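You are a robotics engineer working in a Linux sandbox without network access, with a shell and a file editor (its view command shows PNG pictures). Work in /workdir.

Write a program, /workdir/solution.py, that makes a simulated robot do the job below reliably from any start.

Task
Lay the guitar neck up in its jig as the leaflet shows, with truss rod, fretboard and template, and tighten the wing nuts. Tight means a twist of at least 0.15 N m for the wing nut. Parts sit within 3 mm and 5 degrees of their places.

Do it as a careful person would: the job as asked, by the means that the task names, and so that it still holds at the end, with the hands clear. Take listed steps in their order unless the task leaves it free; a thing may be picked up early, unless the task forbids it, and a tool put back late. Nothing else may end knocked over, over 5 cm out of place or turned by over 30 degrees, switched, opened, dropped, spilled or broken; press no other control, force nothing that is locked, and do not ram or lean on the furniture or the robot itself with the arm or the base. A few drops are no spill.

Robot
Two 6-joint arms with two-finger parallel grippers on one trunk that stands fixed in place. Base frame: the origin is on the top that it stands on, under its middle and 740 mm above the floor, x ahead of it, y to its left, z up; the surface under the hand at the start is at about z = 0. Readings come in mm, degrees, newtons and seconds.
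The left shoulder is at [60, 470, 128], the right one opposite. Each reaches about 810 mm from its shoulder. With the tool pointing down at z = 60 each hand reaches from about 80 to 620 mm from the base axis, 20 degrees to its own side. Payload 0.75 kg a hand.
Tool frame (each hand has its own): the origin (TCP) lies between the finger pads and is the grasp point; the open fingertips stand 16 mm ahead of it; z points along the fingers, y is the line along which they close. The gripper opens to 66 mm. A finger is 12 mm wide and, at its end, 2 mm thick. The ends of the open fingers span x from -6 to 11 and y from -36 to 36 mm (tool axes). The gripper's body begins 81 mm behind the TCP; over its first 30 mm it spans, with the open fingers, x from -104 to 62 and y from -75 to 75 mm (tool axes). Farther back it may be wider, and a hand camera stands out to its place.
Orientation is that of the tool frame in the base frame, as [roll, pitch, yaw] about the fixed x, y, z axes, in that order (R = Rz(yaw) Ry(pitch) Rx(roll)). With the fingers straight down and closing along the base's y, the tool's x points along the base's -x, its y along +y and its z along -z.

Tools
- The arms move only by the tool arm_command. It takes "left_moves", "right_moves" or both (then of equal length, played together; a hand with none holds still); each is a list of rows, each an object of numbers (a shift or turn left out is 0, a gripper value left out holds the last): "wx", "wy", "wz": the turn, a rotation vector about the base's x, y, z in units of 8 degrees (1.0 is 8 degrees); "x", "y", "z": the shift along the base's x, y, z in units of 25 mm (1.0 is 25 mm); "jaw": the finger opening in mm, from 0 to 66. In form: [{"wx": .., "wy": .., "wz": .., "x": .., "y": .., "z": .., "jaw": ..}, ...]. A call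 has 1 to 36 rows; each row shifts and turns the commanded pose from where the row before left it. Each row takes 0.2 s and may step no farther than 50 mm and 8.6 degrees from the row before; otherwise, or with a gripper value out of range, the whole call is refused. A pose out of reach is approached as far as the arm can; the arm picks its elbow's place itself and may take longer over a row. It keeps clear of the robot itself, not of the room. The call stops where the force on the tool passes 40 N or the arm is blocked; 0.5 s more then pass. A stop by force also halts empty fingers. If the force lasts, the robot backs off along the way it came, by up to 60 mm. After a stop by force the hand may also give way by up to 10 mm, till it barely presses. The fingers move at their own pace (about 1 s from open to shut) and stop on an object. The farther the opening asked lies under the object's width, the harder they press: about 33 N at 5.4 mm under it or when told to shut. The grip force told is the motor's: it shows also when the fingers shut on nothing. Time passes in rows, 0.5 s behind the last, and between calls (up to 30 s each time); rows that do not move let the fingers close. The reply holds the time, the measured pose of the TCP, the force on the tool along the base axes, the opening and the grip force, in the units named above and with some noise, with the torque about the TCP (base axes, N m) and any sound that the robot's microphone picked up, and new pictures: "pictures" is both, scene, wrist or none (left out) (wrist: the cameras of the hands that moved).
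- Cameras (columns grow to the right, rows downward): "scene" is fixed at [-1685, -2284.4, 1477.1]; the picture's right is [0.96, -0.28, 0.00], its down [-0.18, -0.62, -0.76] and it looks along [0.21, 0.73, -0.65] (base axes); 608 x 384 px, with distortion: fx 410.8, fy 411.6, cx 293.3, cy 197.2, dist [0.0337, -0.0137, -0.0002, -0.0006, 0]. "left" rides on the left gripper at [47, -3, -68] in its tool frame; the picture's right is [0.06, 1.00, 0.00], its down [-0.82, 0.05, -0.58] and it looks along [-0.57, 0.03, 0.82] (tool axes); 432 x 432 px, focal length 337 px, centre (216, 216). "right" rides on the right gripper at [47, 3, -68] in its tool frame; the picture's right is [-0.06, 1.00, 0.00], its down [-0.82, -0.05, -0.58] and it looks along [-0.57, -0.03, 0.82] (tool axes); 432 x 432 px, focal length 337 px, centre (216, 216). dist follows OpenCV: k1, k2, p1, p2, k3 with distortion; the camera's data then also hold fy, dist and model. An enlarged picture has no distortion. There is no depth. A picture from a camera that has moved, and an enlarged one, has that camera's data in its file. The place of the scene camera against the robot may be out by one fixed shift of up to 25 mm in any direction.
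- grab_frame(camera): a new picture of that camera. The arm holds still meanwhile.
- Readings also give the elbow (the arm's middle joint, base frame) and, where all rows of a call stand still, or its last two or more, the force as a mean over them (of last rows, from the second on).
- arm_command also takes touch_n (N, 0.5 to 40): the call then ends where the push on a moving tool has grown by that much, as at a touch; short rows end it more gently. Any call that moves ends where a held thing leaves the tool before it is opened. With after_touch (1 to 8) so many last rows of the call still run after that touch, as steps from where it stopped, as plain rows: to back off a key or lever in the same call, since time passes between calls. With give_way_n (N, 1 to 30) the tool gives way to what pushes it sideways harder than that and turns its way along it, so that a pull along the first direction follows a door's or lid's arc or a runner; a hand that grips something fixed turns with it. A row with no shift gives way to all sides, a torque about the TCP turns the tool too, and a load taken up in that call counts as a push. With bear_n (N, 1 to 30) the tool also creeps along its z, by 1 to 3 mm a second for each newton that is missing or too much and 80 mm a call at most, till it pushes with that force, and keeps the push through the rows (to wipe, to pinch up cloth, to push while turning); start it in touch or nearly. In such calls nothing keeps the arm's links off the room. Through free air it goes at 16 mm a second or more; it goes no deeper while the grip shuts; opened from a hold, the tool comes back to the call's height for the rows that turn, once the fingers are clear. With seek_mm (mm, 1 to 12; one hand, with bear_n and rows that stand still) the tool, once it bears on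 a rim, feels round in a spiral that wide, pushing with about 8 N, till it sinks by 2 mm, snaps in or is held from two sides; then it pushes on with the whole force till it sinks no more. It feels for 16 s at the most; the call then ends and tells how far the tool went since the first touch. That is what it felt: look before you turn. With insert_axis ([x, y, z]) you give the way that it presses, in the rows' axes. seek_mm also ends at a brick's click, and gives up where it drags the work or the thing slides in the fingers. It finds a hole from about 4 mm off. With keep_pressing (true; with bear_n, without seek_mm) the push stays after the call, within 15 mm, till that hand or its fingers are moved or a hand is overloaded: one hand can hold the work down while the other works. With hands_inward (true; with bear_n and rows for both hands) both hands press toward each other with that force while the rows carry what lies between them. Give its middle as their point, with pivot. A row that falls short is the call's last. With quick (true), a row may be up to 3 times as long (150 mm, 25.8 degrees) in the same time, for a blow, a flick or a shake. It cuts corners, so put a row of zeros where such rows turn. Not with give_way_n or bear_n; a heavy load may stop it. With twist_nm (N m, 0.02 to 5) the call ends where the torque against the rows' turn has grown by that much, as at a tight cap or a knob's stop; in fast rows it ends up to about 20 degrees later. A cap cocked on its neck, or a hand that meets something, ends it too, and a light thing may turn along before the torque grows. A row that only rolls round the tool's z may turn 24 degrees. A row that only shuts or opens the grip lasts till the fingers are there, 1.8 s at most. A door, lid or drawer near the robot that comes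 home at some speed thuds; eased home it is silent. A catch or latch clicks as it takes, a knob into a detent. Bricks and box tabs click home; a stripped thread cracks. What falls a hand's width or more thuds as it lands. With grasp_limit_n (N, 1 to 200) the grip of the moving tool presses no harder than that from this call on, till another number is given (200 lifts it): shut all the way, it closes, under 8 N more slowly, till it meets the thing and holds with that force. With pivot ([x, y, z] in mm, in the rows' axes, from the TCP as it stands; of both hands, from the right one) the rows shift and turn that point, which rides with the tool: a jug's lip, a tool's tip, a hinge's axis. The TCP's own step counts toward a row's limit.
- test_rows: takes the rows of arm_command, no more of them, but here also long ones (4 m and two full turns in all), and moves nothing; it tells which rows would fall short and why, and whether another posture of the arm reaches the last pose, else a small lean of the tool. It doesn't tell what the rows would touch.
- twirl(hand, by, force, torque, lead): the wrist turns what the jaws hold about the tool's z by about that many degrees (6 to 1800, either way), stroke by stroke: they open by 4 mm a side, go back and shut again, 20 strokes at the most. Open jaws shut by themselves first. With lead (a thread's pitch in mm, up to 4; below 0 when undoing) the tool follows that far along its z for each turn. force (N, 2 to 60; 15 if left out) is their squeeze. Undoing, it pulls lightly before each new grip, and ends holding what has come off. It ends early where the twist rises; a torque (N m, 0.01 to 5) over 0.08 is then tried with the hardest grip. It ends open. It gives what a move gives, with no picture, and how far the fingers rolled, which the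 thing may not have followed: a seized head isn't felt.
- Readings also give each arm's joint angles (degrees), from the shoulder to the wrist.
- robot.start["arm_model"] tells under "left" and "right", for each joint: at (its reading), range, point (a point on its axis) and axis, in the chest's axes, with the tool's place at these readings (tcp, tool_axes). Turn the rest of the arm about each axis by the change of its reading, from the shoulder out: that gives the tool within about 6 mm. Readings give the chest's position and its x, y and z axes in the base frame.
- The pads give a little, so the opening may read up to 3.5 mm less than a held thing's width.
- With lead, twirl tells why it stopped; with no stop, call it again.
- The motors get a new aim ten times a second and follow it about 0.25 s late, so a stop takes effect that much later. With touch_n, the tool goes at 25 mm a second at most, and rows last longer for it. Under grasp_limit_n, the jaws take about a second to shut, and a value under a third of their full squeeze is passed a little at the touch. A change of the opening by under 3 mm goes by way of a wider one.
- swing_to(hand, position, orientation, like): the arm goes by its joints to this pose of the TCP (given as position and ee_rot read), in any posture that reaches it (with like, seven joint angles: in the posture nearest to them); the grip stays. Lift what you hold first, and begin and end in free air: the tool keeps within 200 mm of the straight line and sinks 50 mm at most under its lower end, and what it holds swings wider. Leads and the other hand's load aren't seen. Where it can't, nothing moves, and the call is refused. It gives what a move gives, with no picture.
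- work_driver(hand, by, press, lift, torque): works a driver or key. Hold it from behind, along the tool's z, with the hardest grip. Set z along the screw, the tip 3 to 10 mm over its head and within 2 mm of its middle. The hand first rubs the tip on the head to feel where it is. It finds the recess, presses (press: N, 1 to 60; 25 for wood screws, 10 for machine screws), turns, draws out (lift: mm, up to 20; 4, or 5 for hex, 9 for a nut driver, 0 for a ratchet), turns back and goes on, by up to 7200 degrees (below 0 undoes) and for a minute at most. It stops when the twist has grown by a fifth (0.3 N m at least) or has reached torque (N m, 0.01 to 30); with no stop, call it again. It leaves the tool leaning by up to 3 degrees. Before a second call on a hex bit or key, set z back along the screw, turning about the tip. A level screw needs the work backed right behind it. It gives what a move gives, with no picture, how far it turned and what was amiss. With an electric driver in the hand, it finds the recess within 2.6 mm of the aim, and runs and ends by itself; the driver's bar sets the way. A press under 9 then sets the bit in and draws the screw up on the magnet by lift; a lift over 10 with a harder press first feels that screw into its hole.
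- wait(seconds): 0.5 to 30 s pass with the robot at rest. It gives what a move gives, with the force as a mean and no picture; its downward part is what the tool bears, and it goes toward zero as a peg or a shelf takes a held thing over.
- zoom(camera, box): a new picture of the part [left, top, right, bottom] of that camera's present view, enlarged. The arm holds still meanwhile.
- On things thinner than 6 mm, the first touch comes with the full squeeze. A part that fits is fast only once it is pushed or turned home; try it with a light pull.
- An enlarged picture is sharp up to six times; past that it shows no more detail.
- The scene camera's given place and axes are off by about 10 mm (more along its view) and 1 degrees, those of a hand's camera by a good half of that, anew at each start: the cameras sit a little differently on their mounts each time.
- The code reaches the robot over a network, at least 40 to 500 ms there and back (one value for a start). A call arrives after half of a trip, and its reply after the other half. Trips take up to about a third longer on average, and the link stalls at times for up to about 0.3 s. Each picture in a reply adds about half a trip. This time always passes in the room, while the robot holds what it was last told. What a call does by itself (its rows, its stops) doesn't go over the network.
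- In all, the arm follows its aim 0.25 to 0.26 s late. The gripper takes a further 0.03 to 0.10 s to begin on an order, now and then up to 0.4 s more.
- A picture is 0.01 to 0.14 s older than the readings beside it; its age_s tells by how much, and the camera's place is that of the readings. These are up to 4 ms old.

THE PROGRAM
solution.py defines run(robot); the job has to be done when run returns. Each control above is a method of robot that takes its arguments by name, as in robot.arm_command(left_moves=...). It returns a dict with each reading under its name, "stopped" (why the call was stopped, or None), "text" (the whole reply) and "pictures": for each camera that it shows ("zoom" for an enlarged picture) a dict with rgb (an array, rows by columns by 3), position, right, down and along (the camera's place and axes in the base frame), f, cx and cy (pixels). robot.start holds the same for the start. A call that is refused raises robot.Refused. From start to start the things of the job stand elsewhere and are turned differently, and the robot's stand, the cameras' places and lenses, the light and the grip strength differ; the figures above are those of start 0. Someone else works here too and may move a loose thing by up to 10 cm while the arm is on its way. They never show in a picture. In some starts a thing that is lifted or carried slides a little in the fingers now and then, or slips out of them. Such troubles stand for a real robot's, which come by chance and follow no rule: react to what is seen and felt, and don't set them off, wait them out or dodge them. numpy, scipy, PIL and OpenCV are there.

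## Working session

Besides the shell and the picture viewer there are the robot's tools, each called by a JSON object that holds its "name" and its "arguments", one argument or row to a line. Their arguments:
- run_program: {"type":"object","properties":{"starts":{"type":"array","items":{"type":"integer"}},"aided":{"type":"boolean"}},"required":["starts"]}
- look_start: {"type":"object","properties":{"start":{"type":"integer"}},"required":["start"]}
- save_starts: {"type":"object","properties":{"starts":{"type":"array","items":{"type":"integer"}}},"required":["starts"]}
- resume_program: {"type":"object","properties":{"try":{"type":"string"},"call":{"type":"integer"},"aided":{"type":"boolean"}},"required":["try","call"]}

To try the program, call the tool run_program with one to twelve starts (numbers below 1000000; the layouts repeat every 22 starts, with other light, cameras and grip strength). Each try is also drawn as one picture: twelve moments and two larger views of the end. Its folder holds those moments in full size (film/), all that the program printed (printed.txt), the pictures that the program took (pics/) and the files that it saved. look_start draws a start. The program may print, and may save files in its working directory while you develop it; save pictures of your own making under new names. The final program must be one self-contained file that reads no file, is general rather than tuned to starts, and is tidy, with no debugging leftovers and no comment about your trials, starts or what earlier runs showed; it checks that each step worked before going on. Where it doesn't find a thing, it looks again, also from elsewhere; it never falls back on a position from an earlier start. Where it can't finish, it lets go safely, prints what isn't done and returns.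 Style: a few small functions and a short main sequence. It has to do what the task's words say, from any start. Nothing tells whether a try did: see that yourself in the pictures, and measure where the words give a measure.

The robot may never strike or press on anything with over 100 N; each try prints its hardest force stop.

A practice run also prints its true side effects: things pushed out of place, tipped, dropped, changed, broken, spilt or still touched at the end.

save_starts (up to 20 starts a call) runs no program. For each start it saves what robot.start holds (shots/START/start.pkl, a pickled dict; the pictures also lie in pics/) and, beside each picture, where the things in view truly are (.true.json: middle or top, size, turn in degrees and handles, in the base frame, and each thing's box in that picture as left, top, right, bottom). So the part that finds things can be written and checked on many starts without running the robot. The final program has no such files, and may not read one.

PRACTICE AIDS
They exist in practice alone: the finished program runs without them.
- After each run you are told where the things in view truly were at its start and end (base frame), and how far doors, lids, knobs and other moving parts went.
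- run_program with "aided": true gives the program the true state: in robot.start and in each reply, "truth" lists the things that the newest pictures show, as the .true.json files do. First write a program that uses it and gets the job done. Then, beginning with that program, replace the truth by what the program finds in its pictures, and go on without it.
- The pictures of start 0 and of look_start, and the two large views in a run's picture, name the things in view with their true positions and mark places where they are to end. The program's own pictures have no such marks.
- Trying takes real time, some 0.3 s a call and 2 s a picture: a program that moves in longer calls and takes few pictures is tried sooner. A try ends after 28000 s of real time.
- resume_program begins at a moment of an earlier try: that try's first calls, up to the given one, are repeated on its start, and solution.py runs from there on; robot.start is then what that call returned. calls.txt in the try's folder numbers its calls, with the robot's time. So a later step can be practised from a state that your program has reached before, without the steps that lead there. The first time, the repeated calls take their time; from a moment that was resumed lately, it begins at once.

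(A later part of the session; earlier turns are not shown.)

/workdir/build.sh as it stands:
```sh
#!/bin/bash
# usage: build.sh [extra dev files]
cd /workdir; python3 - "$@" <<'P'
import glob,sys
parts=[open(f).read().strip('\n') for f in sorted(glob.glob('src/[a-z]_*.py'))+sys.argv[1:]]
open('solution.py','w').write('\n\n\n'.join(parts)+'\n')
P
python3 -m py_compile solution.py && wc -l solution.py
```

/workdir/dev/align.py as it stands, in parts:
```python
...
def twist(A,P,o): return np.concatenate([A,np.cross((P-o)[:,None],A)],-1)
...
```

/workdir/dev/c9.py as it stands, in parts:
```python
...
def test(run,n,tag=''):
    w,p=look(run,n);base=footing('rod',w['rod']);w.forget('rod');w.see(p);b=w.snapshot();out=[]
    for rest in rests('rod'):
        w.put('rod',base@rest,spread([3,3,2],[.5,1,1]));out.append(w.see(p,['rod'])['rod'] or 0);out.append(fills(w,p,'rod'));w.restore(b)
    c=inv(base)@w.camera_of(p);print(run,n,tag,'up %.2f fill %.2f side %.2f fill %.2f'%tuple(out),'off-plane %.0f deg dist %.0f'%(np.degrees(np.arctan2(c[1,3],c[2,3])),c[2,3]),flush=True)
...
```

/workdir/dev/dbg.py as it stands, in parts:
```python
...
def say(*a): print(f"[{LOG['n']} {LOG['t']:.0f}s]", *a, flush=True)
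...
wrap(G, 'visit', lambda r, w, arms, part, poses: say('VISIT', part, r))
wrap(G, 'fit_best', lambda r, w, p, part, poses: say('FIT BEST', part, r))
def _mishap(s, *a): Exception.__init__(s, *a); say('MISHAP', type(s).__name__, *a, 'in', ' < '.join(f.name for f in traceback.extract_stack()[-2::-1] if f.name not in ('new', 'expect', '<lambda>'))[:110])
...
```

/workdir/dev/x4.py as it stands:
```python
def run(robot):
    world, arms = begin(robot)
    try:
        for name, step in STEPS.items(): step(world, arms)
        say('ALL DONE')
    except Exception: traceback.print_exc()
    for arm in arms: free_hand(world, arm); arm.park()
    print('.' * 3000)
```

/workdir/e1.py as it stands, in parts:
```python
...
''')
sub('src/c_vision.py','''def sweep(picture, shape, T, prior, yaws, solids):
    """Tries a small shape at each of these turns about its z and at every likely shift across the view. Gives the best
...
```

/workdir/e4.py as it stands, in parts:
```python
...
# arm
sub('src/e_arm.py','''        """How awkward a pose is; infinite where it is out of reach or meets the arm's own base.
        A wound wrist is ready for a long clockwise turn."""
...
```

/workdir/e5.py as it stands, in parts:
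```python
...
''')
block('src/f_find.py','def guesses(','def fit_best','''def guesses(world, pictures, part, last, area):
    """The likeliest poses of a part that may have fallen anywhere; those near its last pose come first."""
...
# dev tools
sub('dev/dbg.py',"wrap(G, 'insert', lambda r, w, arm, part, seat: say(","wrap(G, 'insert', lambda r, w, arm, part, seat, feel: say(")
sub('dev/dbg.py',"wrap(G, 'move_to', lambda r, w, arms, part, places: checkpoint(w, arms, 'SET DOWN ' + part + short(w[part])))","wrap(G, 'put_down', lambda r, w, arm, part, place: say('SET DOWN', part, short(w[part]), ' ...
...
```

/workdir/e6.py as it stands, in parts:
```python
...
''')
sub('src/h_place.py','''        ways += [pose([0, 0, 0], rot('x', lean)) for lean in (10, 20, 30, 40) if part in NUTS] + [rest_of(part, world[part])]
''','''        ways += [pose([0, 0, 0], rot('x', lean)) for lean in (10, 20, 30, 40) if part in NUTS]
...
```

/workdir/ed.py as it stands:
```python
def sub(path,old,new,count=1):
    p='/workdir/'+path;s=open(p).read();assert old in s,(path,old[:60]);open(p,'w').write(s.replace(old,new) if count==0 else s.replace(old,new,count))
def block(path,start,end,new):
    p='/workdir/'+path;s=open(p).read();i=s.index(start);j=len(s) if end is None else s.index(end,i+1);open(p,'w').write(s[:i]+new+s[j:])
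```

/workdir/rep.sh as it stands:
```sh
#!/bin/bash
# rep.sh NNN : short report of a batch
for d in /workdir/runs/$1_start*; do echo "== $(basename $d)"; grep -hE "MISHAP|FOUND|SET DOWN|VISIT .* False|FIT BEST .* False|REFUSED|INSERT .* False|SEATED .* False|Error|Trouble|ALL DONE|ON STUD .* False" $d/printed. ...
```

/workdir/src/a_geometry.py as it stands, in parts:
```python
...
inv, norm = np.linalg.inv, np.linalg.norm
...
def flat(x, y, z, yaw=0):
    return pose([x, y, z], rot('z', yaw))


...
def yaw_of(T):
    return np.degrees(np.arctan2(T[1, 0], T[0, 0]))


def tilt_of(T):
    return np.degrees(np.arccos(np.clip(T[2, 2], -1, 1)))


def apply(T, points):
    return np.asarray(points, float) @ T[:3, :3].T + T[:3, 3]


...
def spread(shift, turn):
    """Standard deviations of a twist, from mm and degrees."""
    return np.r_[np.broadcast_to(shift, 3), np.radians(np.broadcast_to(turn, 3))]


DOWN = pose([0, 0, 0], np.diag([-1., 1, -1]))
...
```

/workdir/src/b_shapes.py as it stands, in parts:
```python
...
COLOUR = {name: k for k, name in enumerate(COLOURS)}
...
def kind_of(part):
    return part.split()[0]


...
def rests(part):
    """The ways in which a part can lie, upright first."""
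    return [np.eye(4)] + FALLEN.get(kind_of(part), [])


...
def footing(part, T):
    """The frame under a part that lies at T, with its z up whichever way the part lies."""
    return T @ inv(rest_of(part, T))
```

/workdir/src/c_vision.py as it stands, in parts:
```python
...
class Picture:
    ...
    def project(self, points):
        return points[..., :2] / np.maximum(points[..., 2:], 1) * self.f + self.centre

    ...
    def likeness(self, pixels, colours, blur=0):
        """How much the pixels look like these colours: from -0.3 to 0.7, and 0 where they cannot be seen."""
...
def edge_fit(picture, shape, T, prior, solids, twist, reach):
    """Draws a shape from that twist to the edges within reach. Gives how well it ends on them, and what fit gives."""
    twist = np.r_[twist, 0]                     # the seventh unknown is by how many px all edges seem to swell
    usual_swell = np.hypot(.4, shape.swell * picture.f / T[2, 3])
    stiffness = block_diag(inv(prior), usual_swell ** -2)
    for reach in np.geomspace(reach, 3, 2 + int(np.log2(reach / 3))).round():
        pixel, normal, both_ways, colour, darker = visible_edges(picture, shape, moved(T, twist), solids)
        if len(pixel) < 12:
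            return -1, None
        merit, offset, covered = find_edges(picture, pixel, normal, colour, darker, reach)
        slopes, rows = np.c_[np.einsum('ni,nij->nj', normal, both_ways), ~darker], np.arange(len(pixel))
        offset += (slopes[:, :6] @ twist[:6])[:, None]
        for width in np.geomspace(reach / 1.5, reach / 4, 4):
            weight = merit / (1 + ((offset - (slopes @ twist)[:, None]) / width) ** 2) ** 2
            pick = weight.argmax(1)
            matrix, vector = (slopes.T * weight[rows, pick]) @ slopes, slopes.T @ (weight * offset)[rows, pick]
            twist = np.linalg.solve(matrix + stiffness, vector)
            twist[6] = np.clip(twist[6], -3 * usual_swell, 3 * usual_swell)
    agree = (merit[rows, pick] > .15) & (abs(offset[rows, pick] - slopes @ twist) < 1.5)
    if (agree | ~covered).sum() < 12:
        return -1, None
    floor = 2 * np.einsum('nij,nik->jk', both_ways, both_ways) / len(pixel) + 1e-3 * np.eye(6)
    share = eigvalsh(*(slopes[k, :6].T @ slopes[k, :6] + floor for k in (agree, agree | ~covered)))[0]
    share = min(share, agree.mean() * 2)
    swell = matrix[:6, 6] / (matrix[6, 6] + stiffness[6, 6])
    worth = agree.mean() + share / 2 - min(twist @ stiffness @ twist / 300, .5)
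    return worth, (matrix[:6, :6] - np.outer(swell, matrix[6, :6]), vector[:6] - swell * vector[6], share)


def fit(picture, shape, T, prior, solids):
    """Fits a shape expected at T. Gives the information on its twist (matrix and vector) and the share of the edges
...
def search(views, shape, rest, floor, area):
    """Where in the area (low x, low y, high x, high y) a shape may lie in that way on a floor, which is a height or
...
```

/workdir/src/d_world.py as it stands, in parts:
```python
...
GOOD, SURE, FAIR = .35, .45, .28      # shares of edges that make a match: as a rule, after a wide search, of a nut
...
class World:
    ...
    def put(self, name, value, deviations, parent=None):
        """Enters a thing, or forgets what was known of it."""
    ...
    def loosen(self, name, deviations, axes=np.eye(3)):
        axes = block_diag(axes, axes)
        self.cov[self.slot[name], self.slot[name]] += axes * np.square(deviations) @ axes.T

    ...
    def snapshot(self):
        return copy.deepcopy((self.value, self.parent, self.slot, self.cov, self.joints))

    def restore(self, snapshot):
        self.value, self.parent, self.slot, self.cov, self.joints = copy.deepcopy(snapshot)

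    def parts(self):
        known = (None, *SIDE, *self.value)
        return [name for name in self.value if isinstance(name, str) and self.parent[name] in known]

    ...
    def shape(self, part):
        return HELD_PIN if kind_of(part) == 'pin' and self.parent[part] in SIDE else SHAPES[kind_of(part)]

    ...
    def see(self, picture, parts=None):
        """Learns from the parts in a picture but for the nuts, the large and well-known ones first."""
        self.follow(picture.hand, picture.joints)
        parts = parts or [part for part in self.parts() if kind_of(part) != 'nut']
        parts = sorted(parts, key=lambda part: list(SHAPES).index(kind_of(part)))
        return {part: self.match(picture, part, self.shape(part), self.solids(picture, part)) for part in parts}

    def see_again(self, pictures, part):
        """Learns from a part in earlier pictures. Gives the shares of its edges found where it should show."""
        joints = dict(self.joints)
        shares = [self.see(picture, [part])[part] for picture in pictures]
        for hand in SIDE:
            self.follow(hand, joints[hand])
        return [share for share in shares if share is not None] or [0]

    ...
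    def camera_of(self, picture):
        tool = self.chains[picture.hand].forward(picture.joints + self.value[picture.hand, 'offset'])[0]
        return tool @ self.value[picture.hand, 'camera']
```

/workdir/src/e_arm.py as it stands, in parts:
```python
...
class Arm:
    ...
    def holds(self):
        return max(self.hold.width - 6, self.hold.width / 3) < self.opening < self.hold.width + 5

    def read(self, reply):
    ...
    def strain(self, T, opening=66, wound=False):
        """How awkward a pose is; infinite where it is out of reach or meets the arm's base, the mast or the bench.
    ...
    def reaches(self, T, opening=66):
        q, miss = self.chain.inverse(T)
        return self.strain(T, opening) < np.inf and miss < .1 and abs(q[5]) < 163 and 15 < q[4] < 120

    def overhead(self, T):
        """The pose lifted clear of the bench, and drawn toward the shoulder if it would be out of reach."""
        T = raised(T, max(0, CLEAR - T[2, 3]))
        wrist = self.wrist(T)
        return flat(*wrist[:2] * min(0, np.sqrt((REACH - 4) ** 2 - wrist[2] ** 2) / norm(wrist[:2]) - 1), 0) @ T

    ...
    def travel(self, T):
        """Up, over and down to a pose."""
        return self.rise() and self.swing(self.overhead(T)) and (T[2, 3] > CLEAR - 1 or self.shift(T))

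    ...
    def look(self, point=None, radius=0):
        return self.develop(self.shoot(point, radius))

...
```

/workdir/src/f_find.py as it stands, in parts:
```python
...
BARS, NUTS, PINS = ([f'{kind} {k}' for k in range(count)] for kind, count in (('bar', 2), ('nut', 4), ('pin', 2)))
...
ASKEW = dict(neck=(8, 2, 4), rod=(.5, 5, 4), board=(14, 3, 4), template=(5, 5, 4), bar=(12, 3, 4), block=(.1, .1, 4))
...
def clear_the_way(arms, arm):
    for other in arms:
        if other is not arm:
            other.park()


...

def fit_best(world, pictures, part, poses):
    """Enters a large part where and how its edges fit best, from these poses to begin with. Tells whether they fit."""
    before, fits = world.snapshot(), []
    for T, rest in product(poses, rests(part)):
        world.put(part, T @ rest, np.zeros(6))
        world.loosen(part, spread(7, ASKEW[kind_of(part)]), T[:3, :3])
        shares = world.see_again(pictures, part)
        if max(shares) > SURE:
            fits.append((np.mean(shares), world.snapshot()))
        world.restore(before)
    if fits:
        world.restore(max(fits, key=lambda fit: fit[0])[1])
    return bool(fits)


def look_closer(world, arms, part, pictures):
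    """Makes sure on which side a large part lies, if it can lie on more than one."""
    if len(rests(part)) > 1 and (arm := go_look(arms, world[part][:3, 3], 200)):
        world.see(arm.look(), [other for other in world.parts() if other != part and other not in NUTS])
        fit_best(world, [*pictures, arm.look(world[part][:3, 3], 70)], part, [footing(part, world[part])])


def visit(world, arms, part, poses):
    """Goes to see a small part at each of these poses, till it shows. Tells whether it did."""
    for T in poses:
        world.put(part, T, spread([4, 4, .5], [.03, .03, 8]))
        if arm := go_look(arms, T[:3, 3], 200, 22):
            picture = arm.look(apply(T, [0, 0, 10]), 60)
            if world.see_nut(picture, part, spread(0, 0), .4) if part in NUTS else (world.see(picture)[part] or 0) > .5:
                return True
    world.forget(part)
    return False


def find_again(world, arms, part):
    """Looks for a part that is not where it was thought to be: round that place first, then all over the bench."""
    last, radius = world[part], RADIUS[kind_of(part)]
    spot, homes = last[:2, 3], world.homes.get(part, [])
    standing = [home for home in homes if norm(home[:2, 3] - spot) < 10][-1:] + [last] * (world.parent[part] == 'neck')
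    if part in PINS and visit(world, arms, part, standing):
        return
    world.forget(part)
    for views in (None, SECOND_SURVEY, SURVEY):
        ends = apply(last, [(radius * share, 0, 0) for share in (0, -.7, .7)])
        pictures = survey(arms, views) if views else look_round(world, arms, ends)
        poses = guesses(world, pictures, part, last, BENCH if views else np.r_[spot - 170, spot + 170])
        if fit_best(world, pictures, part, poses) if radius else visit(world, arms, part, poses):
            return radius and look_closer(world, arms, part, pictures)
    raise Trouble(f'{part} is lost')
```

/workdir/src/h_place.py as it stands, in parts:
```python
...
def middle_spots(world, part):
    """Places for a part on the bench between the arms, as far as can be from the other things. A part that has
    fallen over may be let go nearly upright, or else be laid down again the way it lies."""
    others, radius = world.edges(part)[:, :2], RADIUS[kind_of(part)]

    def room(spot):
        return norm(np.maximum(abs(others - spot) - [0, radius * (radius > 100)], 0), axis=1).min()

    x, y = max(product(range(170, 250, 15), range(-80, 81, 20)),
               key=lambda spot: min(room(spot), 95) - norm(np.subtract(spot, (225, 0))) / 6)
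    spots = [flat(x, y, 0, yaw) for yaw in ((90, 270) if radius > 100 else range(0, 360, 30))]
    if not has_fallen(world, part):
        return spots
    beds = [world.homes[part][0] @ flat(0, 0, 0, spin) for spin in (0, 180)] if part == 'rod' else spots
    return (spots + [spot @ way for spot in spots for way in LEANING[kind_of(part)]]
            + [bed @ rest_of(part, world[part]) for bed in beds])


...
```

```bash
cd /workdir && python3 - <<'E'
from ed import *
block('dev/c9.py',"def fills","for n in (122","""def test(run,n,tag=''):
    w,p=look(run,n);base=footing('rod',w['rod'])
    grid=np.dstack(np.meshgrid(np.arange(-100,101,10),np.arange(-15,15,.25),[7],indexing='ij'))
    blue=p.likeness(p.project(apply(inv(w.camera_of(p))@base,grid)),COLOUR['blue'])>.2
    wd=blue.sum(1)/4;print(run,n,tag,np.median(wd[wd>0]),(wd>0).sum(),np.percentile(wd[wd>0],[10,90]))
""")
E
OMP_NUM_THREADS=1 python3 dev/c9.py
```

```text
024_start17 122 UP 7.875 8 [4.75 8.32]
024_start17 124 UP 7.5 14 [7.08 8.18]
024_start17 127 UP 7.25 15 [6.75 7.75]
023_start17 119 tilt 1 10.0 15 [ 9.5 10.4]
023_start17 122 tilt 1 9.5 15 [9.   9.75]
023_start17 135 tilt 0 10.5 15 [10.   10.75]
023_start17 138 tilt 0 9.75 15 [ 9.5  10.15]
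023_start17 151 tilt 3 10.0 15 [ 9.35 10.4 ]
023_start17 154 tilt 3 9.0 15 [8.6 9.4]
023_start17 167 tilt 1 10.0 14 [ 9.57 10.5 ]
023_start17 170 tilt 1 9.5 15 [ 9.25 10.  ]
023_start17 183 tilt 0 10.5 15 [10.   10.65]
023_start17 186 tilt 0 10.0 15 [ 9.5  10.25]
023_start17 199 tilt 2 10.0 15 [ 9.35 10.5 ]
023_start17 202 tilt 2 9.25 15 [9.   9.75]
022_start1 58 UP 7.25 13 [6.8  7.95]
022_start12 75 UP 7.0 14 [6.75 7.5 ]
022_start19 60 UP 7.25 15 [6.85 7.75]
022_start21 60 UP 7.25 15 [6.85 7.65]
023_start12 61 UP 7.0 14 [6.75 7.43]
023_start13 56 UP 7.25 14 [7.   7.68]
023_start14 71 UP 7.125 14 [6.5  7.68]
023_start15 73 UP 7.25 14 [6.75 7.5 ]
023_start17 96 UP 7.0 15 [6.75 7.9 ]
023_start20 57 UP 7.25 14 [6.75 7.75]
023_start9 75 UP 7.0 14 [6.58 7.43]
```

```bash
cd /workdir && python3 - <<'E'
import re,glob,collections
D=collections.defaultdict(list)
for f in glob.glob('runs/02*/printed.txt')+glob.glob('runs/019*/printed.txt'):
    hold=None;
    for l in open(f):
        m=re.search(r"plan (\w+).*\('(left|right)', ([\d.]+),",l)
        if m: hold=(m[1],float(m[3]))
        m=re.search(r"jaw 0 .* w ([\d.]+)",l)
        if m and hold: D[hold].append(float(m[1]))
        m=re.search(r"TURN .* w ([\d.]+)",l)
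        if m: D['turn'].append(float(m[1]))
for k,v in D.items(): v=sorted(v);print(k,len(v),v[:4],v[len(v)//2],v[-6:])
E
```

```text
('neck', 51.3) 19 [50.8, 50.8, 50.9, 50.9] 51.0 [51.0, 51.1, 51.1, 51.1, 51.2, 51.3]
('rod', 5.8) 22 [4.9, 5.0, 5.1, 5.1] 5.3 [5.4, 5.4, 5.5, 5.5, 5.6, 5.7]
('pin', 6.0) 47 [4.2, 4.2, 4.3, 4.3] 4.5 [4.7, 4.8, 4.8, 4.9, 5.0, 6.9]
('board', 49.5) 18 [48.6, 48.6, 48.6, 48.7] 48.7 [48.8, 48.8, 48.9, 48.9, 49.0, 49.3]
('template', 54.0) 15 [51.6, 51.9, 52.1, 52.1] 52.4 [52.6, 52.7, 53.1, 53.3, 53.6, 53.8]
('bar', 24.0) 48 [22.5, 22.5, 22.5, 22.5] 22.8 [23.1, 23.1, 23.1, 23.1, 23.2, 23.2]
('nut', 14.2) 61 [12.1, 12.4, 12.6, 12.7] 13.2 [13.4, 13.5, 13.5, 13.5, 13.6, 13.6]
turn 504 [1.1, 1.6, 1.6, 1.7] 12.8 [18.9, 21.3, 31.1, 31.5, 31.9, 32.3]
('nut', 3.5) 1 [2.6] 2.6 [2.6]
('rod', 9.0) 1 [5.5] 5.5 [5.5]
('block', 32.0) 6 [31.0, 31.0, 31.0, 31.1] 31.1 [31.0, 31.0, 31.0, 31.1, 31.2, 31.2]
('nut', 34.0) 3 [32.5, 32.8, 33.0] 32.8 [32.5, 32.8, 33.0]
```

```bash
cd /workdir && python3 - <<'E'
from ed import *
sub('src/e_arm.py',"""        return max(self.hold.width - 6, self.hold.width / 3) < self.opening < self.hold.width + 5
""","""        width = self.hold.width
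        return max(width - 6, width / 3) < self.opening < min(width + 5, width * 1.3)
""")
block('src/f_find.py',"def fit_best","def visit",'''def fit_best(world, pictures, part, poses, ways):
    """Enters a large part where its edges fit best, from these poses and ways of lying. Tells whether they fit."""
    before, fits = world.snapshot(), []
    for T, way in product(poses, ways):
        world.put(part, T @ way, np.zeros(6))
        world.loosen(part, spread(7, ASKEW[kind_of(part)]), T[:3, :3])
        shares = world.see_again(pictures, part)
        if max(shares) > SURE:
            fits.append((np.mean(shares), world.snapshot()))
        world.restore(before)
    if fits:
        world.restore(max(fits, key=lambda fit: fit[0])[1])
    return bool(fits)


def look_down_on_rod(world, arms, pictures):
    """Tells by the rod's width, seen from straight above, whether it lies on its side."""
    base = footing('rod', world['rod'])
    views = [(arm, arm.overhead(flat(*base[:3, 3], yaw_of(base) + spin) @ DOWN)) for arm in arms for spin in (0, 180)]
    arm, view = min(views, key=lambda way: way[0].strain(way[1]) + norm((way[1] - base)[:2, 3]))
    clear_the_way(arms, arm)
    if arm.reaches(view) and arm.travel(view):
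        picture, grid = arm.look(), np.dstack(np.meshgrid(np.arange(-100, 101, 10), np.arange(-20, 20, .25), [7]))
        world.see(picture, [part for part in world.parts() if part not in ('rod', *NUTS)])
        pixels = picture.project(apply(inv(world[arm.hand, 'camera']) @ base, grid))
        width = np.percentile((picture.likeness(pixels, COLOUR['blue']) > .2).sum(0) / 4, 70)
        fit_best(world, [*pictures, picture], 'rod', [base], [rests('rod')[int(width > 8.6)]])


''')
sub('src/f_find.py',"""        if fit_best(world, pictures, part, poses) if radius else visit(world, arms, part, poses):
            return radius and look_closer(world, arms, part, pictures)
""","""        if fit_best(world, pictures, part, poses, rests(part)) if radius else visit(world, arms, part, poses):
            return part == 'rod' and look_down_on_rod(world, arms, pictures)
""")
sub('src/h_place.py',"""    beds = [world.homes[part][0] @ flat(0, 0, 0, spin) for spin in (0, 180)] if part == 'rod' else spots
""","""    beds = spots
    if part == 'rod':
        home = world.homes[part][0]
        beds = [home @ flat(0, 0, 0, 180 * (home[:3, 0] @ world[part][:3, 0] < 0))]
""")
sub('dev/dbg.py',"lambda r, w, p, part, poses: say('FIT BEST', part, r))","lambda r, w, p, part, poses, ways: say('FIT BEST', part, r, [round(tilt_of(T)) for T in ways]))")
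E
grep -n "homes" src/*.py; ./build.sh && cat dev/fake.py | head -40 && OMP_NUM_THREADS=1 python3 dev/fake.py 0 | tail -3;  cat dev/reg.py | head -30
```

```text
src/d_world.py:18:        self.homes, self.misses = {}, []       # the places each part was taken from; the tool's poses at failed grips
src/f_find.py:160:    spot, homes = last[:2, 3], world.homes.get(part, [])
src/f_find.py:161:    standing = [home for home in homes if norm(home[:2, 3] - spot) < 10][-1:] + [last] * (world.parent[part] == 'neck')
src/g_take.py:156:        world.attach(part, 'block' if part in PINS and part not in world.homes else None)
src/g_take.py:159:    world.homes.setdefault(part, []).append(aside @ home)
src/h_place.py:138:        home = world.homes[part][0]
src/h_place.py:163:        places = [home for home in world.homes[part] if RADIUS[kind_of(part)] > 100 and tilt_of(home) < 3]
1873 solution.py
# dry run against a crude stand-in robot, only to catch coding errors before a real try
import runpy,pickle,sys,os,numpy as np
os.makedirs('/tmp/fake',exist_ok=True);os.chdir('/tmp/fake')
S=runpy.run_path('/workdir/solution.py');G=S['run'].__globals__;globals().update({k:v for k,v in G.items() if not k.startswith('__')})
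class Refused(Exception): pass
class Fake:
    Refused=Refused
    def __init__(s):
        s.start=pickle.load(open('/workdir/shots/0/start.pkl','rb'));s.ch={h:Chain(s.start,h) for h in SIDE};s.q={h:s.ch[h].home.copy() for h in SIDE};s.w={h:66 for h in SIDE};s.t=0;s.width=6
    def reply(s):
        r=dict(stopped=None,text='',time=s.t,pictures={})
        for h in SIDE:
            T=s.ch[h].forward(s.q[h])[0];r.update({h+'_position':T[:3,3],h+'_ee_rot':Rotation.from_matrix(T[:3,:3]).as_euler('xyz',degrees=True),h+'_joint angles':np.insert(s.q[h],2,0),h+'_width':s.w[h],h+'_wrist_force':[0,0,0],h+'_moment':[0,0,0]})
        return r
    def arm_command(s,**k):
        for h in SIDE:
            rows=k.get(h+'_moves',[]);assert len(rows)<=36
            for r in rows:
                d=np.array([r.get(a,0) for a in('x','y','z','wx','wy','wz')])*np.r_[[25]*3,[np.radians(8)]*3];m=3 if k.get('quick') else 1
                assert norm(d[:3])<50*m and np.degrees(norm(d[3:]))<8.6*m,d
                s.q[h],miss=s.ch[h].inverse(moved(s.ch[h].forward(s.q[h])[0],d),s.q[h]);s.t+=.2
                if miss>1 or abs(s.q[h][5])>175: print('FAKE miss',miss,s.q[h])
                if 'jaw' in r: s.w[h]=max(r['jaw'],s.width);s.t+=.5
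        s.t+=.8;r=s.reply()
        if 'twist_nm' in k:
            s.n=getattr(s,'n',0)+1
            if s.n>41 and (s.n%2 or k['twist_nm']>.25): r['stopped']='the torque grew'
        return r
    def test_rows(s,**k): assert len(list(k.values())[0])<=36;return dict(text='ok')
    def twirl(s,**k): return s.reply()
    def swing_to(s,hand,position,orientation,like): s.q[hand]=np.array(like)[JOINTS];s.t+=2;return s.reply()
    def grab_frame(s,camera,key=None):
        C=s.ch[camera].forward(s.q[camera])[0]@given_mount(camera);p=dict(s.start['pictures'][camera]);p.update(position=C[:3,3],right=C[:3,0],down=C[:3,1],along=C[:3,2]);s.t+=1;return dict(pictures={key or camera:p},text='')
    def zoom(s,camera,box): assert min(box)>=0 and max(box)<=432;return s.grab_frame(camera,'zoom')
R=Fake()
L={'0':dict(jig=(368,165,-90),neck=(237,136,-89),board=(536,351,-90),rod=(473,351,-90),template=(486,-149,-90),block=(378,-266,-69),bar0=(626,-204,58),bar1=(515,47,-86),nut0=(348,555,33),nut1=(402,608,105),nut2=(190,330,0),nut3=(75,620,40)),
'1':dict(jig=(368,-35,-90),neck=(145,-12,89),board=(536,150,-90),rod=(473,150,-90),template=(560,-380,-69),block=(233,-484,-100),bar0=(658,-300,155),bar1=(260,-146,178),nut0=(608,231,64),nut1=(185,500,105),nut2=(301,410,0),nut3=(75,620,40))}[sys.argv[1]]
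def locate(w,p,parts,*a,**k):
    for part in parts:
        if part not in w.parts(): x,y,a=L[part.replace(' ','')];w.put(part,flat(x,y,LIES_AT.get(part,0),a),spread(1,1))
# reg.py out.pkl glob... : shares and poses for stored looks
exec(open('/workdir/dev/sv.py').read())
import os
from multiprocessing import Pool
cv2.setNumThreads(1)
def one(f):
    run,n=f.split('/')[-3],int(f[-8:-4]);w,p=look(run,n);r=w.see(p)
    return (run,n),{k:(v,w.relative(k,(p.hand,'camera'))[0],w.parent[k]) for k,v in r.items() if v is not None}
fs=sorted(f for g in sys.argv[2:] for f in glob.glob(f'/workdir/runs/{g}/looks/*.pkl'))
with Pool(2) as P: R=dict(P.map(one,fs,8))
pickle.dump(R,open(sys.argv[1],'wb'))
```

```bash
cd /workdir && python3 - <<'E'
from ed import *
sub('src/h_place.py',"home = world.homes[part][0]\n","home = world.homes.get(part, [footing(part, world[part])])[0]\n")
E
cat dev/cmp.py; time OMP_NUM_THREADS=1 python3 dev/reg.py /tmp/F.pkl '022_*' '019_start[03]' && python3 dev/cmp.py /tmp/E.pkl /tmp/F.pkl | tail -40
```

```text
exec(open('/workdir/dev/lib.py').read())
from collections import defaultdict
A,B=(pickle.load(open(f,'rb')) for f in sys.argv[1:3]);S=defaultdict(list)
for key in A:
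    for k in A[key]:
        if k in B.get(key,{}):
            a,b=A[key][k],B[key][k];c=SHAPES[kind_of(k)].edges[:,:3];d=abs(apply(a[1],c)-apply(b[1],c)).max()
            S[kind_of(k),a[2] in SIDE].append((a[0],b[0],d))
            if (a[2] in SIDE and d>1) or (b[0]<a[0]-.2 and a[0]>.35 and b[0]<.4): print(key,k,a[2],f'{a[0]:.2f} {b[0]:.2f} d {d:.1f}')
for k,v in sorted(S.items()): v=np.array(v);print(k,len(v),'mean',v[:,:2].mean(0),'fail',(v[:,:2]<.35).sum(0),'d50/95',np.percentile(v[:,2],[50,95]))
('019_start0', 99) rod left 0.75 0.71 d 2.8
('019_start0', 149) pin 0 left 0.85 0.23 d 0.1
('019_start0', 150) pin 0 left 0.71 0.37 d 0.2
('019_start0', 171) pin 1 left 0.86 0.67 d 1.4
('019_start3', 104) rod left 0.36 0.20 d 1.8
('019_start3', 183) pin 0 left 0.68 0.37 d 0.3
('019_start3', 647) jig None 0.56 0.26 d 0.4
('022_start1', 102) pin 0 right 0.70 0.19 d 0.3
('022_start1', 347) bar 1 left 0.36 0.14 d 0.7
('022_start1', 358) bar 1 left 0.36 0.37 d 2.1
('022_start1', 359) bar 1 left 0.40 0.33 d 1.8
('022_start1', 370) bar 1 left 0.20 0.36 d 2.5
('022_start1', 371) bar 1 left 0.40 0.34 d 1.8
('022_start1', 383) bar 1 left 0.34 0.39 d 13.7
('022_start1', 702) bar 1 jig 0.88 0.26 d 1.9
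('022_start19', 107) pin 0 right 0.78 0.48 d 1.5
('022_start21', 518) jig None 0.72 0.34 d 0.3
('bar', False) 515 mean [0.79 0.79] fail [61 62] d50/95 [0.01 0.04]
('bar', True) 62 mean [0.84 0.84] fail [4 4] d50/95 [0.01 1.82]
('block', False) 73 mean [0.83 0.83] fail [9 9] d50/95 [0.01 0.04]
('block', True) 4 mean [1. 1.] fail [0 0] d50/95 [0.03 0.08]
('board', False) 373 mean [0.87 0.87] fail [11 11] d50/95 [0.   0.05]
('board', True) 40 mean [0.92 0.92] fail [0 0] d50/95 [0.   0.01]
('jig', False) 579 mean [0.76 0.76] fail [60 62] d50/95 [0.01 0.06]
('neck', False) 399 mean [0.85 0.84] fail [26 26] d50/95 [0.01 0.06]
('neck', True) 33 mean [0.91 0.91] fail [0 0] d50/95 [0.01 0.04]
('pin', False) 81 mean [0.91 0.91] fail [1 1] d50/95 [0.01 0.05]
('pin', True) 42 mean [0.83 0.75] fail [0 2] d50/95 [0.27 0.67]
('rod', False) 107 mean [0.84 0.84] fail [7 8] d50/95 [0.01 0.08]
('rod', True) 45 mean [0.92 0.92] fail [1 2] d50/95 [0.06 0.42]
('template', False) 114 mean [0.85 0.85] fail [9 9] d50/95 [0.01 0.03]
('template', True) 16 mean [0.76 0.76] fail [0 0] d50/95 [0.01 0.05]
real	2m28.681s
user	4m39.191s
sys	0m9.871s
```

```bash
cd /workdir && python3 - <<'E'
from ed import *
sub('src/c_vision.py',"""    usual_swell = np.hypot(.4, shape.swell * picture.f / T[2, 3])
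    stiffness = block_diag(inv(prior), usual_swell ** -2)
""","""    stiffness = block_diag(inv(prior), np.hypot(.4, shape.swell * picture.f / T[2, 3]) ** -2)
""")
sub('src/c_vision.py',"""            twist[6] = np.clip(twist[6], -3 * usual_swell, 3 * usual_swell)
""","")
E
./build.sh && OMP_NUM_THREADS=1 python3 dev/fake.py 0 | tail -3; OMP_NUM_THREADS=1 python3 dev/fake.py 1 | tail -3; sed -n 40,80p dev/fake.py; ./build.sh dev/dbg.py dev/x4.py
```

```text
1871 solution.py
        if part not in w.parts(): x,y,a=L[part.replace(' ','')];w.put(part,flat(x,y,LIES_AT.get(part,0),a),spread(1,1))
    return []
G['locate']=locate;World.see_nut=lambda *a:True;World.see=lambda s,p,parts=None:{n:1. for n in s.parts()};World.match=lambda *a:1.;G['overlay']=lambda *a:np.zeros((4,4,3),np.uint8)
_t=G['take']
def take(w,a,way,part): R.width=way.hold.width;return _t(w,a,way,part)
G['take']=take
if len(sys.argv)>2: G['which']=lambda r:int(sys.argv[2])
S['run'](R)
2009 solution.py
```

```bash
cd /workdir && ls runs | tail -3 && ./build.sh dev/dbg.py dev/x4.py && grep -n "look_down_on_rod\|usual_swell\|shape.swell" solution.py
```

```text
023_start4
023_start9
024_start17
2009 solution.py
570:    stiffness = block_diag(inv(prior), np.hypot(.4, shape.swell * picture.f / T[2, 3]) ** -2)
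1259:def look_down_on_rod(world, arms, pictures):
1298:            return part == 'rod' and look_down_on_rod(world, arms, pictures)
```

{"name": "run_program", "arguments": {
  "starts": [13,20,17,4],
  "aided": true
}}

```text
start 13: the program ran to its end; ended at 1670 s after 879 calls; force stops 1, the hardest at 40 N; side effects: none; picture: runs/025_start13/film.png
truly, at the start (base frame, mm): routed neck blank middle [178.0, 5.0, 13.0], turned -79.0 degrees; truss rod middle [474.0, 344.0, 17.0], turned -91.0 degrees; drilled fretboard middle [537.0, 343.0, 15.0], turned -91.0 degrees; peghead template middle [517.0, -189.0, 15.0], turned -101.0 degrees; clamp bar middle [509.0, 73.0, 8.0], turned -84.0 degrees; clamp bar middle [509.0, -49.0, 8.0], turned -94.0 degrees; string pack middle [318.0, -610.0, 9.0], turned -93.0 degrees; leaflet middle [507.0, -720.0, 133.0], turned -90.0 degrees; fretboard rest middle [512.0, 343.0, 6.0], turned -91.0 degrees; pin block middle [361.0, -221.0, 9.0], turned -90.0 degrees; leaflet middle [694.0, 188.0, 133.0], turned -92.0 degrees
truly, at the end (base frame, mm): routed neck blank middle [368.0, 163.0, 31.0], turned -90.0 degrees; drilled fretboard middle [367.0, 255.0, 43.0], turned -90.0 degrees; peghead template middle [366.0, -68.0, 37.0], turned -90.0 degrees; clamp bar middle [367.0, 369.0, 54.0], turned -90.0 degrees; clamp bar middle [368.0, 169.0, 54.0], turned -90.0 degrees; wing nut middle [322.0, 370.0, 71.0], turned 74.0 degrees; wing nut middle [322.0, 170.0, 71.0], turned 151.0 degrees; pin block middle [361.0, -218.0, 9.0], turned -89.0 degrees; string pack middle [318.0, -610.0, 9.0], turned -93.0 degrees; fretboard rest middle [512.0, 343.0, 6.0], turned -91.0 degrees; upper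 cross brace middle [368.0, 705.0, 8.0], turned 0.0 degrees; template rest middle [517.0, -188.0, 6.0], turned -101.0 degrees; leaflet middle [507.0, -720.0, 133.0], turned -90.0 degrees; lower cross brace middle [368.0, 755.0, 8.0], turned 0.0 degrees
...................................................................................................................................................................................................................................................................................................................................................................................................................................................................................................................................................................................................................................................................................................................................................................................................................................................................................................................................................................................................................................................................................................................................................................................................................................................................................................................................................................................................................................................................................................................................................................................................................................................................................................................................................................................................................................................................................................................................................................................................................................................................................................................................................................................................................................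................................................................................................................................................................................................................................................................................................................................................................

start 20: the program ran to its end; ended at 1542 s after 901 calls; force stops 0; side effects: none; picture: runs/025_start20/film.png
truly, at the start (base frame, mm): routed neck blank middle [182.0, -113.0, 13.0], turned -92.0 degrees; truss rod middle [418.0, 87.0, 17.0], turned -90.0 degrees; locating pin middle [348.0, -469.0, 22.0], turned 95.0 degrees; drilled fretboard middle [481.0, 87.0, 15.0], turned -90.0 degrees; peghead template middle [481.0, -426.0, 15.0], turned -74.0 degrees; clamp bar middle [476.0, -187.0, 8.0], turned -89.0 degrees; clamp bar middle [465.0, -262.0, 8.0], turned -82.0 degrees; fretboard rest middle [456.0, 87.0, 6.0], turned -90.0 degrees; pin block middle [326.0, -471.0, 9.0], turned -85.0 degrees; template rest middle [481.0, -424.0, 6.0], turned -74.0 degrees; leaflet middle [646.0, -95.0, 133.0], turned -90.0 degrees
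truly, at the end (base frame, mm): routed neck blank middle [319.0, -88.0, 31.0], turned -90.0 degrees; drilled fretboard middle [318.0, 5.0, 43.0], turned -90.0 degrees; peghead template middle [317.0, -319.0, 37.0], turned -90.0 degrees; clamp bar middle [318.0, 121.0, 54.0], turned -90.0 degrees; clamp bar middle [318.0, -79.0, 54.0], turned -90.0 degrees; wing nut middle [272.0, -80.0, 71.0], turned 139.0 degrees; pin block middle [330.0, -471.0, 9.0], turned -85.0 degrees; template rest middle [481.0, -424.0, 6.0], turned -74.0 degrees
............................................................................................................................................................................................................................................................................................................................................................................................................................................................................................................................................................................................................................................................................................................................................................................................................................................................................................................................................................................................................................................................................................................................................................................................................................................................................................................................................................................................................................................................................................................................................................................................................................................................................................................................................................................................................................................................................................................................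.......................................................................................................................................................................................................................................................................................................................................................................................................................................................................................................................................................................................................................................................................

start 17: the program ran to its end; ended at 1420 s after 815 calls; force stops 0; side effects: none; picture: runs/025_start17/film.png
truly, at the start (base frame, mm): routed neck blank middle [145.0, -12.0, 13.0], turned 89.0 degrees; truss rod middle [465.0, 130.0, 17.0], turned -90.0 degrees; drilled fretboard middle [528.0, 130.0, 15.0], turned -90.0 degrees; peghead template middle [509.0, -342.0, 15.0], turned -111.0 degrees; clamp bar middle [508.0, -157.0, 8.0], turned -95.0 degrees; clamp bar middle [260.0, -146.0, 8.0], turned 178.0 degrees; wing nut middle [608.0, 231.0, 9.0], turned 64.0 degrees; fretboard rest middle [503.0, 130.0, 6.0], turned -90.0 degrees; template rest middle [511.0, -341.0, 6.0], turned -111.0 degrees; pin block middle [335.0, -457.0, 9.0], turned -113.0 degrees; leaflet middle [692.0, -30.0, 133.0], turned -90.0 degrees
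truly, at the end (base frame, mm): routed neck blank middle [368.0, -38.0, 31.0], turned -90.0 degrees; drilled fretboard middle [369.0, 54.0, 43.0], turned -90.0 degrees; peghead template middle [367.0, -268.0, 37.0], turned -90.0 degrees; clamp bar middle [369.0, -30.0, 54.0], turned -91.0 degrees; clamp bar middle [367.0, 170.0, 54.0], turned -90.0 degrees; wing nut middle [414.0, 170.0, 71.0], turned -122.0 degrees; wing nut middle [322.0, -30.0, 71.0], turned -35.0 degrees; wing nut middle [414.0, -30.0, 71.0], turned -40.0 degrees; pin block middle [336.0, -457.0, 9.0], turned -113.0 degrees; upper cross brace middle [368.0, 505.0, 8.0], turned 0.0 degrees; lower cross brace middle [368.0, 555.0, 8.0], turned 0.0 degrees; template rest middle [511.0, -341.0, 6.0], turned -111.0 degrees; fretboard rest middle [503.0, 130.0, 6.0], turned -90.0 degrees
...........................................................................................................................................................................................................................................................................................................................................................................................................................................................................................................................................................................................................................................................................................................................................................................................................................................................................................................................................................................................................................................................................................................................................................................................................................................................................................................................................................................................................................................................................................................................................................................................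........................................................................................................................................................................................................................................................................................................................................................................................................................................................................................................................................................................................................................................................................................................................................................................................................................................................................................................................................................................................................

start 4: the program ran to its end; ended at 1254 s after 713 calls; force stops 0; side effects: none; picture: runs/025_start4/film.png
truly, at the start (base frame, mm): routed neck blank middle [189.0, -27.0, 13.0], turned -90.0 degrees; truss rod middle [418.0, 136.0, 17.0], turned -89.0 degrees; drilled fretboard middle [481.0, 137.0, 15.0], turned -89.0 degrees; peghead template middle [459.0, -271.0, 15.0], turned -84.0 degrees; clamp bar middle [460.0, -140.0, 8.0], turned -92.0 degrees; clamp bar middle [574.0, -353.0, 8.0], turned -11.0 degrees; template rest middle [460.0, -270.0, 6.0], turned -84.0 degrees; pin block middle [275.0, -469.0, 9.0], turned -92.0 degrees; fretboard rest middle [456.0, 136.0, 6.0], turned -89.0 degrees; leaflet middle [646.0, 7.0, 133.0], turned -90.0 degrees
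truly, at the end (base frame, mm): routed neck blank middle [319.0, -38.0, 31.0], turned -90.0 degrees; locating pin middle [334.0, 265.0, 43.0], turned 165.0 degrees; drilled fretboard middle [318.0, 56.0, 43.0], turned -90.0 degrees; peghead template middle [317.0, -268.0, 37.0], turned -90.0 degrees; clamp bar middle [317.0, 171.0, 54.0], turned 91.0 degrees; clamp bar middle [317.0, -30.0, 54.0], turned 91.0 degrees; wing nut middle [272.0, -30.0, 71.0], turned 172.0 degrees; wing nut middle [272.0, 170.0, 71.0], turned 47.0 degrees; wing nut middle [364.0, 170.0, 71.0], turned -161.0 degrees; pin block middle [277.0, -469.0, 9.0], turned -92.0 degrees; upper cross brace middle [318.0, 505.0, 8.0], turned 0.0 degrees; lower cross brace middle [318.0, 555.0, 8.0], turned 0.0 degrees; straight brace middle [468.0, 520.0, 8.0], turned -90.0 degrees; template rest middle [460.0, -270.0, 6.0], turned -84.0 degrees; fretboard rest middle [456.0, 136.0, 6.0], turned -89.0 degrees
...............................................................................................................................................................................................................................................................................................................................................................................................................................................................................................................................................................................................................................................................................................................................................................................................................................................................................................................................................................................................................................................................................................................................................................................................................................................................................................................................................................................................................................................................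....................................................................................................................................................................................................................................................................................................................................................................................................................................................................................................................................................................................................................................................................................................................................................................................................................................................................................................................................................................................................................................................................................................................................
```

```bash
cd /workdir && ./rep.sh 025; for d in runs/025_*; do echo $d; grep -h "NOTE" $d/printed.txt | grep -v "torque\|twist" | cut -c1-220 | head -12; grep -h "SEATED\|TIGHT" $d/printed.txt | cut -c1-110; done
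```

```text
== 025_start13
[53 101s] INSERT neck False [ 1.9   0.46  4.38  0.24 -0.11 -0.1 ]
[126 213s] SET DOWN pin 0 (199.0,-1.4,0.0 yaw 0.07 tilt 0.00)
[213 353s] MISHAP Slipped slips from the fingers in arrive < send < glide < shift < lift < take < fetch < pick_for
[214 354s] MISHAP Slipped slips from the fingers in arrive < send < set_jaw < free_hand
[223 366s] FOUND AGAIN board (531.7,340.2,13.3 yaw -91.97 tilt 0.22) TRUE board [536.0, 343.0, 15.0] yaw -92.0 tilt 0 z [12.0, 18.0]
[284 464s] INSERT template False [ 0.43  0.11  2.23 -0.1  -0.18  0.21]
[523 956s] SET DOWN nut 3 (198.5,0.6,0.0 yaw 90.00 tilt 0.00)
[615 1142s] SET DOWN nut 2 (200.0,-0.8,0.0 yaw 0.51 tilt 0.00)
[616 1142s] MISHAP Mishap does not stay where it is put in pick_for
[639 1190s] FOUND AGAIN nut 2 (305.0,-96.6,10.9 yaw 47.46 tilt 120.00) TRUE nut 2 [414.0, 170.0, 72.0] yaw -33.0 tilt 0 z [63.0, 81.0]
[639 1190s] MISHAP Mishap is out of reach in pick_for
[667 1246s] VISIT nut 2 False
[692 1294s] FOUND AGAIN nut 2 (93.2,603.9,0.0 yaw -134.18 tilt 0.00) TRUE nut 2 [96.0, 606.0, 9.0] yaw -133.0 tilt 0 z [0.0, 18.0]
[716 1336s] SET DOWN nut 2 (199.1,1.4,0.0 yaw -179.68 tilt 0.00)
[878 1668s] ALL DONE
== 025_start17
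[138 234s] SET DOWN pin 0 (214.3,-1.0,0.0 yaw 0.08 tilt 0.00)
[244 383s] INSERT board False [ 1.43  0.56  9.    0.26 -0.46  0.51]
[323 513s] INSERT bar 1 False [ 3.15  1.22 27.02  0.11 -0.3  -0.28]
[561 936s] SET DOWN nut 3 (215.2,-3.8,0.0 yaw -149.73 tilt 0.00)
[591 979s] INSERT nut 3 False [-1.64  0.52  5.53  0.18  0.43  0.02]
[814 1418s] ALL DONE
== 025_start20
[70 121s] INSERT neck False [-0.2  -1.01  4.34 -0.09 -0.14 -0.02]
[147 240s] SET DOWN pin 0 (170.3,-1.6,0.0 yaw -0.26 tilt 0.00)
[250 382s] INSERT board False [ 1.52  0.27  8.58  0.07 -0.39 -0.03]
[267 418s] INSERT board False [ 2.23  0.71  3.1  -0.73  0.56  0.24]
[285 439s] INSERT board False [ 0.02 -0.45  3.15  0.15 -0.25 -0.04]
[303 476s] INSERT board False [ 2.72  0.82  4.06 -1.06  0.43 -2.04]
[304 478s] MISHAP Mishap does not go in in lower_into
[317 498s] SET DOWN board (486.0,89.3,11.9 yaw -89.85 tilt 0.00)
[325 506s] FOUND AGAIN board (486.9,90.8,11.9 yaw -90.03 tilt 0.12) TRUE board [480.0, 86.0, 15.0] yaw -90.0 tilt 0 z [12.0, 18.0]
[383 594s] INSERT template False [-0.59  0.3  10.08  0.14  0.14 -0.24]
[420 670s] SET DOWN bar 1 (170.2,0.9,0.0 yaw 59.63 tilt 0.00)
[479 755s] INSERT bar 0 False [-0.91 -0.54 25.72 -0.06  0.52 -0.23]
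[528 825s] INSERT nut 1 False [ 0.4   1.62  5.75  0.43 -0.33  0.01]
[651 1065s] SET DOWN nut 0 (169.5,0.2,0.0 yaw -0.06 tilt 0.00)
[741 1236s] SET DOWN nut 2 (167.6,-1.0,0.0 yaw -150.00 tilt 0.00)
[900 1540s] ALL DONE
== 025_start4
[48 86s] INSERT neck False [-0.99 -0.24  4.28  0.2   0.12 -0.05]
[126 210s] SET DOWN pin 0 (170.0,-1.0,0.0 yaw 0.13 tilt 0.00)
[223 346s] INSERT board False [-0.27 -0.44  3.52  0.03  0.1   0.08]
[241 384s] INSERT board False [ 2.6   2.09  3.26 -0.46  0.1   1.32]
[305 481s] SET DOWN bar 1 (169.2,0.9,0.0 yaw -0.03 tilt 0.00)
[514 868s] SET DOWN nut 2 (170.9,1.0,0.0 yaw -150.11 tilt 0.00)
[712 1252s] ALL DONE
runs/025_start13
[213 353s] NOTE arm_command stopped in row 7 (left hand): the held thing left the tool; the commanded pose is now the measured one stopped in row 7 (left hand): the held thing left the tool; the commanded pose is now the
[298 500s] NOTE arm_command None the right tool went since the first touch: [-1.0, -2.8, 0.1]
[602 1120s] NOTE arm_command stopped in row 1 (left hand): the force on the tool passed its limit at 40 N (the readings are from after the stop); the commanded pose is now the measured one stopped in row 1 (left hand): t
[73 129s] SEATED neck True [-0.11 -0.26 -0.    0.08  0.01  0.02]
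[107 180s] SEATED rod True [-0.01  0.39  0.04 -0.01 -0.02  0.39]
[171 285s] SEATED pin 0 True [ 0.26  0.02 -0.   -0.   -0.    0.  ]
[203 335s] SEATED pin 1 True [-0.35  0.35  0.04 -0.02 -0.   -0.01]
[256 421s] SEATED board True [ 0.53 -0.45 -0.14  0.06  0.    0.11]
[303 507s] SEATED template True [ 0.65 -0.58 -0.1  -0.02  0.01 -0.15]
[339 566s] SEATED bar 0 True [ 0.41 -0.34 -0.04 -0.04 -0.    0.25]
[370 620s] SEATED bar 1 True [ 0.18 -0.02 -0.01 -0.11 -0.    0.29]
[802 1518s] CHECKPOINT TIGHT nut 2 cpu 213
[821 1553s] CHECKPOINT TIGHT nut 1 cpu 216
[859 1631s] CHECKPOINT TIGHT nut 3 cpu 221
[878 1668s] CHECKPOINT TIGHT nut 0 cpu 224
runs/025_start17
[262 420s] NOTE arm_command None the left tool went since the first touch: [2.4, -1.5, 0.4]
[83 152s] SEATED neck True [ 0.17 -0.12  0.03  0.03  0.01 -0.07]
[116 198s] SEATED rod True [ 0.49  0.16  0.08 -0.   -0.02  0.24]
[178 289s] SEATED pin 0 True [ 0.36  0.04  0.02 -0.01 -0.    0.  ]
[214 340s] SEATED pin 1 True [-0.52  0.04  0.03  0.   -0.    0.  ]
[267 427s] SEATED board True [ 1.53  1.27  0.02 -0.08  0.01 -0.05]
[296 467s] SEATED template True [ 0.34  0.45 -0.03 -0.01  0.   -0.13]
[343 539s] SEATED bar 1 True [ 0.41 -0.57  0.01  0.14 -0.   -0.03]
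[376 589s] SEATED bar 0 True [-0.05 -0.79 -0.05 -0.04 -0.   -0.14]
[740 1285s] CHECKPOINT TIGHT nut 0 cpu 143
[774 1347s] CHECKPOINT TIGHT nut 2 cpu 148
[794 1381s] CHECKPOINT TIGHT nut 1 cpu 151
[814 1418s] CHECKPOINT TIGHT nut 3 cpu 154
runs/025_start20
[86 153s] NOTE arm_command stopped in row 2 (right hand): it sank and bears again, or is held from two sides; the commanded pose is now the measured one the right tool went since the first touch: [-0.9, -0.8, -4.4] / sto
[267 418s] NOTE arm_command None the left tool went since the first touch: [2.0, -2.1, 0.2]
[303 476s] NOTE arm_command None the left tool went since the first touch: [1.7, -2.4, 0.3]
[394 617s] NOTE arm_command stopped in row 2 (right hand): it sank and bears again, or is held from two sides; the commanded pose is now the measured one the right tool went since the first touch: [-1.1, -3.4, -9.6] / st
[91 159s] SEATED neck True [-0.4  -0.26 -0.02  0.09 -0.01 -0.19]
[124 204s] SEATED rod True [ 0.36 -0.16  0.04  0.   -0.02  0.32]
[185 292s] SEATED pin 0 True [0.31 0.05 0.02 0.01 0.   0.  ]
[219 339s] SEATED pin 1 True [-0.47  0.22  0.05 -0.01 -0.    0.  ]
[359 560s] SEATED board True [ 0.58 -0.65  0.05 -0.   -0.   -0.1 ]
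[399 622s] SEATED template True [ 1.18 -0.24 -0.05 -0.04  0.01 -0.15]
[454 717s] SEATED bar 1 True [ 0.69 -0.8   0.05  0.15  0.    0.02]
[500 782s] SEATED bar 0 True [-0.78 -0.83  0.03  0.05 -0.   -0.04]
[840 1431s] CHECKPOINT TIGHT nut 1 cpu 187
[860 1467s] CHECKPOINT TIGHT nut 0 cpu 190
[880 1504s] CHECKPOINT TIGHT nut 3 cpu 194
[900 1540s] CHECKPOINT TIGHT nut 2 cpu 197
runs/025_start4
[65 123s] NOTE arm_command None the right tool went since the first touch: [-0.3, -1.0, -4.6]
[241 384s] NOTE arm_command None the left tool went since the first touch: [2.3, -3.0, 0.1]
[70 129s] SEATED neck True [-0.21  0.08 -0.01  0.05 -0.02 -0.14]
[103 174s] SEATED rod True [ 0.1  -0.31 -0.01  0.   -0.01  0.37]
[164 264s] SEATED pin 0 True [ 0.47 -0.09  0.01  0.01  0.   -0.  ]
[193 304s] SEATED pin 1 True [-0.3   0.37  0.04 -0.02 -0.    0.  ]
[260 405s] SEATED board True [ 0.71 -0.5   0.    0.02  0.01  0.  ]
[286 439s] SEATED template True [ 0.16 -0.01 -0.01  0.04  0.    0.01]
[339 528s] SEATED bar 1 True [ 0.25 -0.84 -0.01  0.1   0.    0.06]
[374 579s] SEATED bar 0 True [ 0.17 -0.75  0.01  0.07 -0.   -0.06]
[653 1146s] CHECKPOINT TIGHT nut 3 cpu 145
[673 1183s] CHECKPOINT TIGHT nut 2 cpu 148
[693 1219s] CHECKPOINT TIGHT nut 0 cpu 151
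[712 1252s] CHECKPOINT TIGHT nut 1 cpu 155
```

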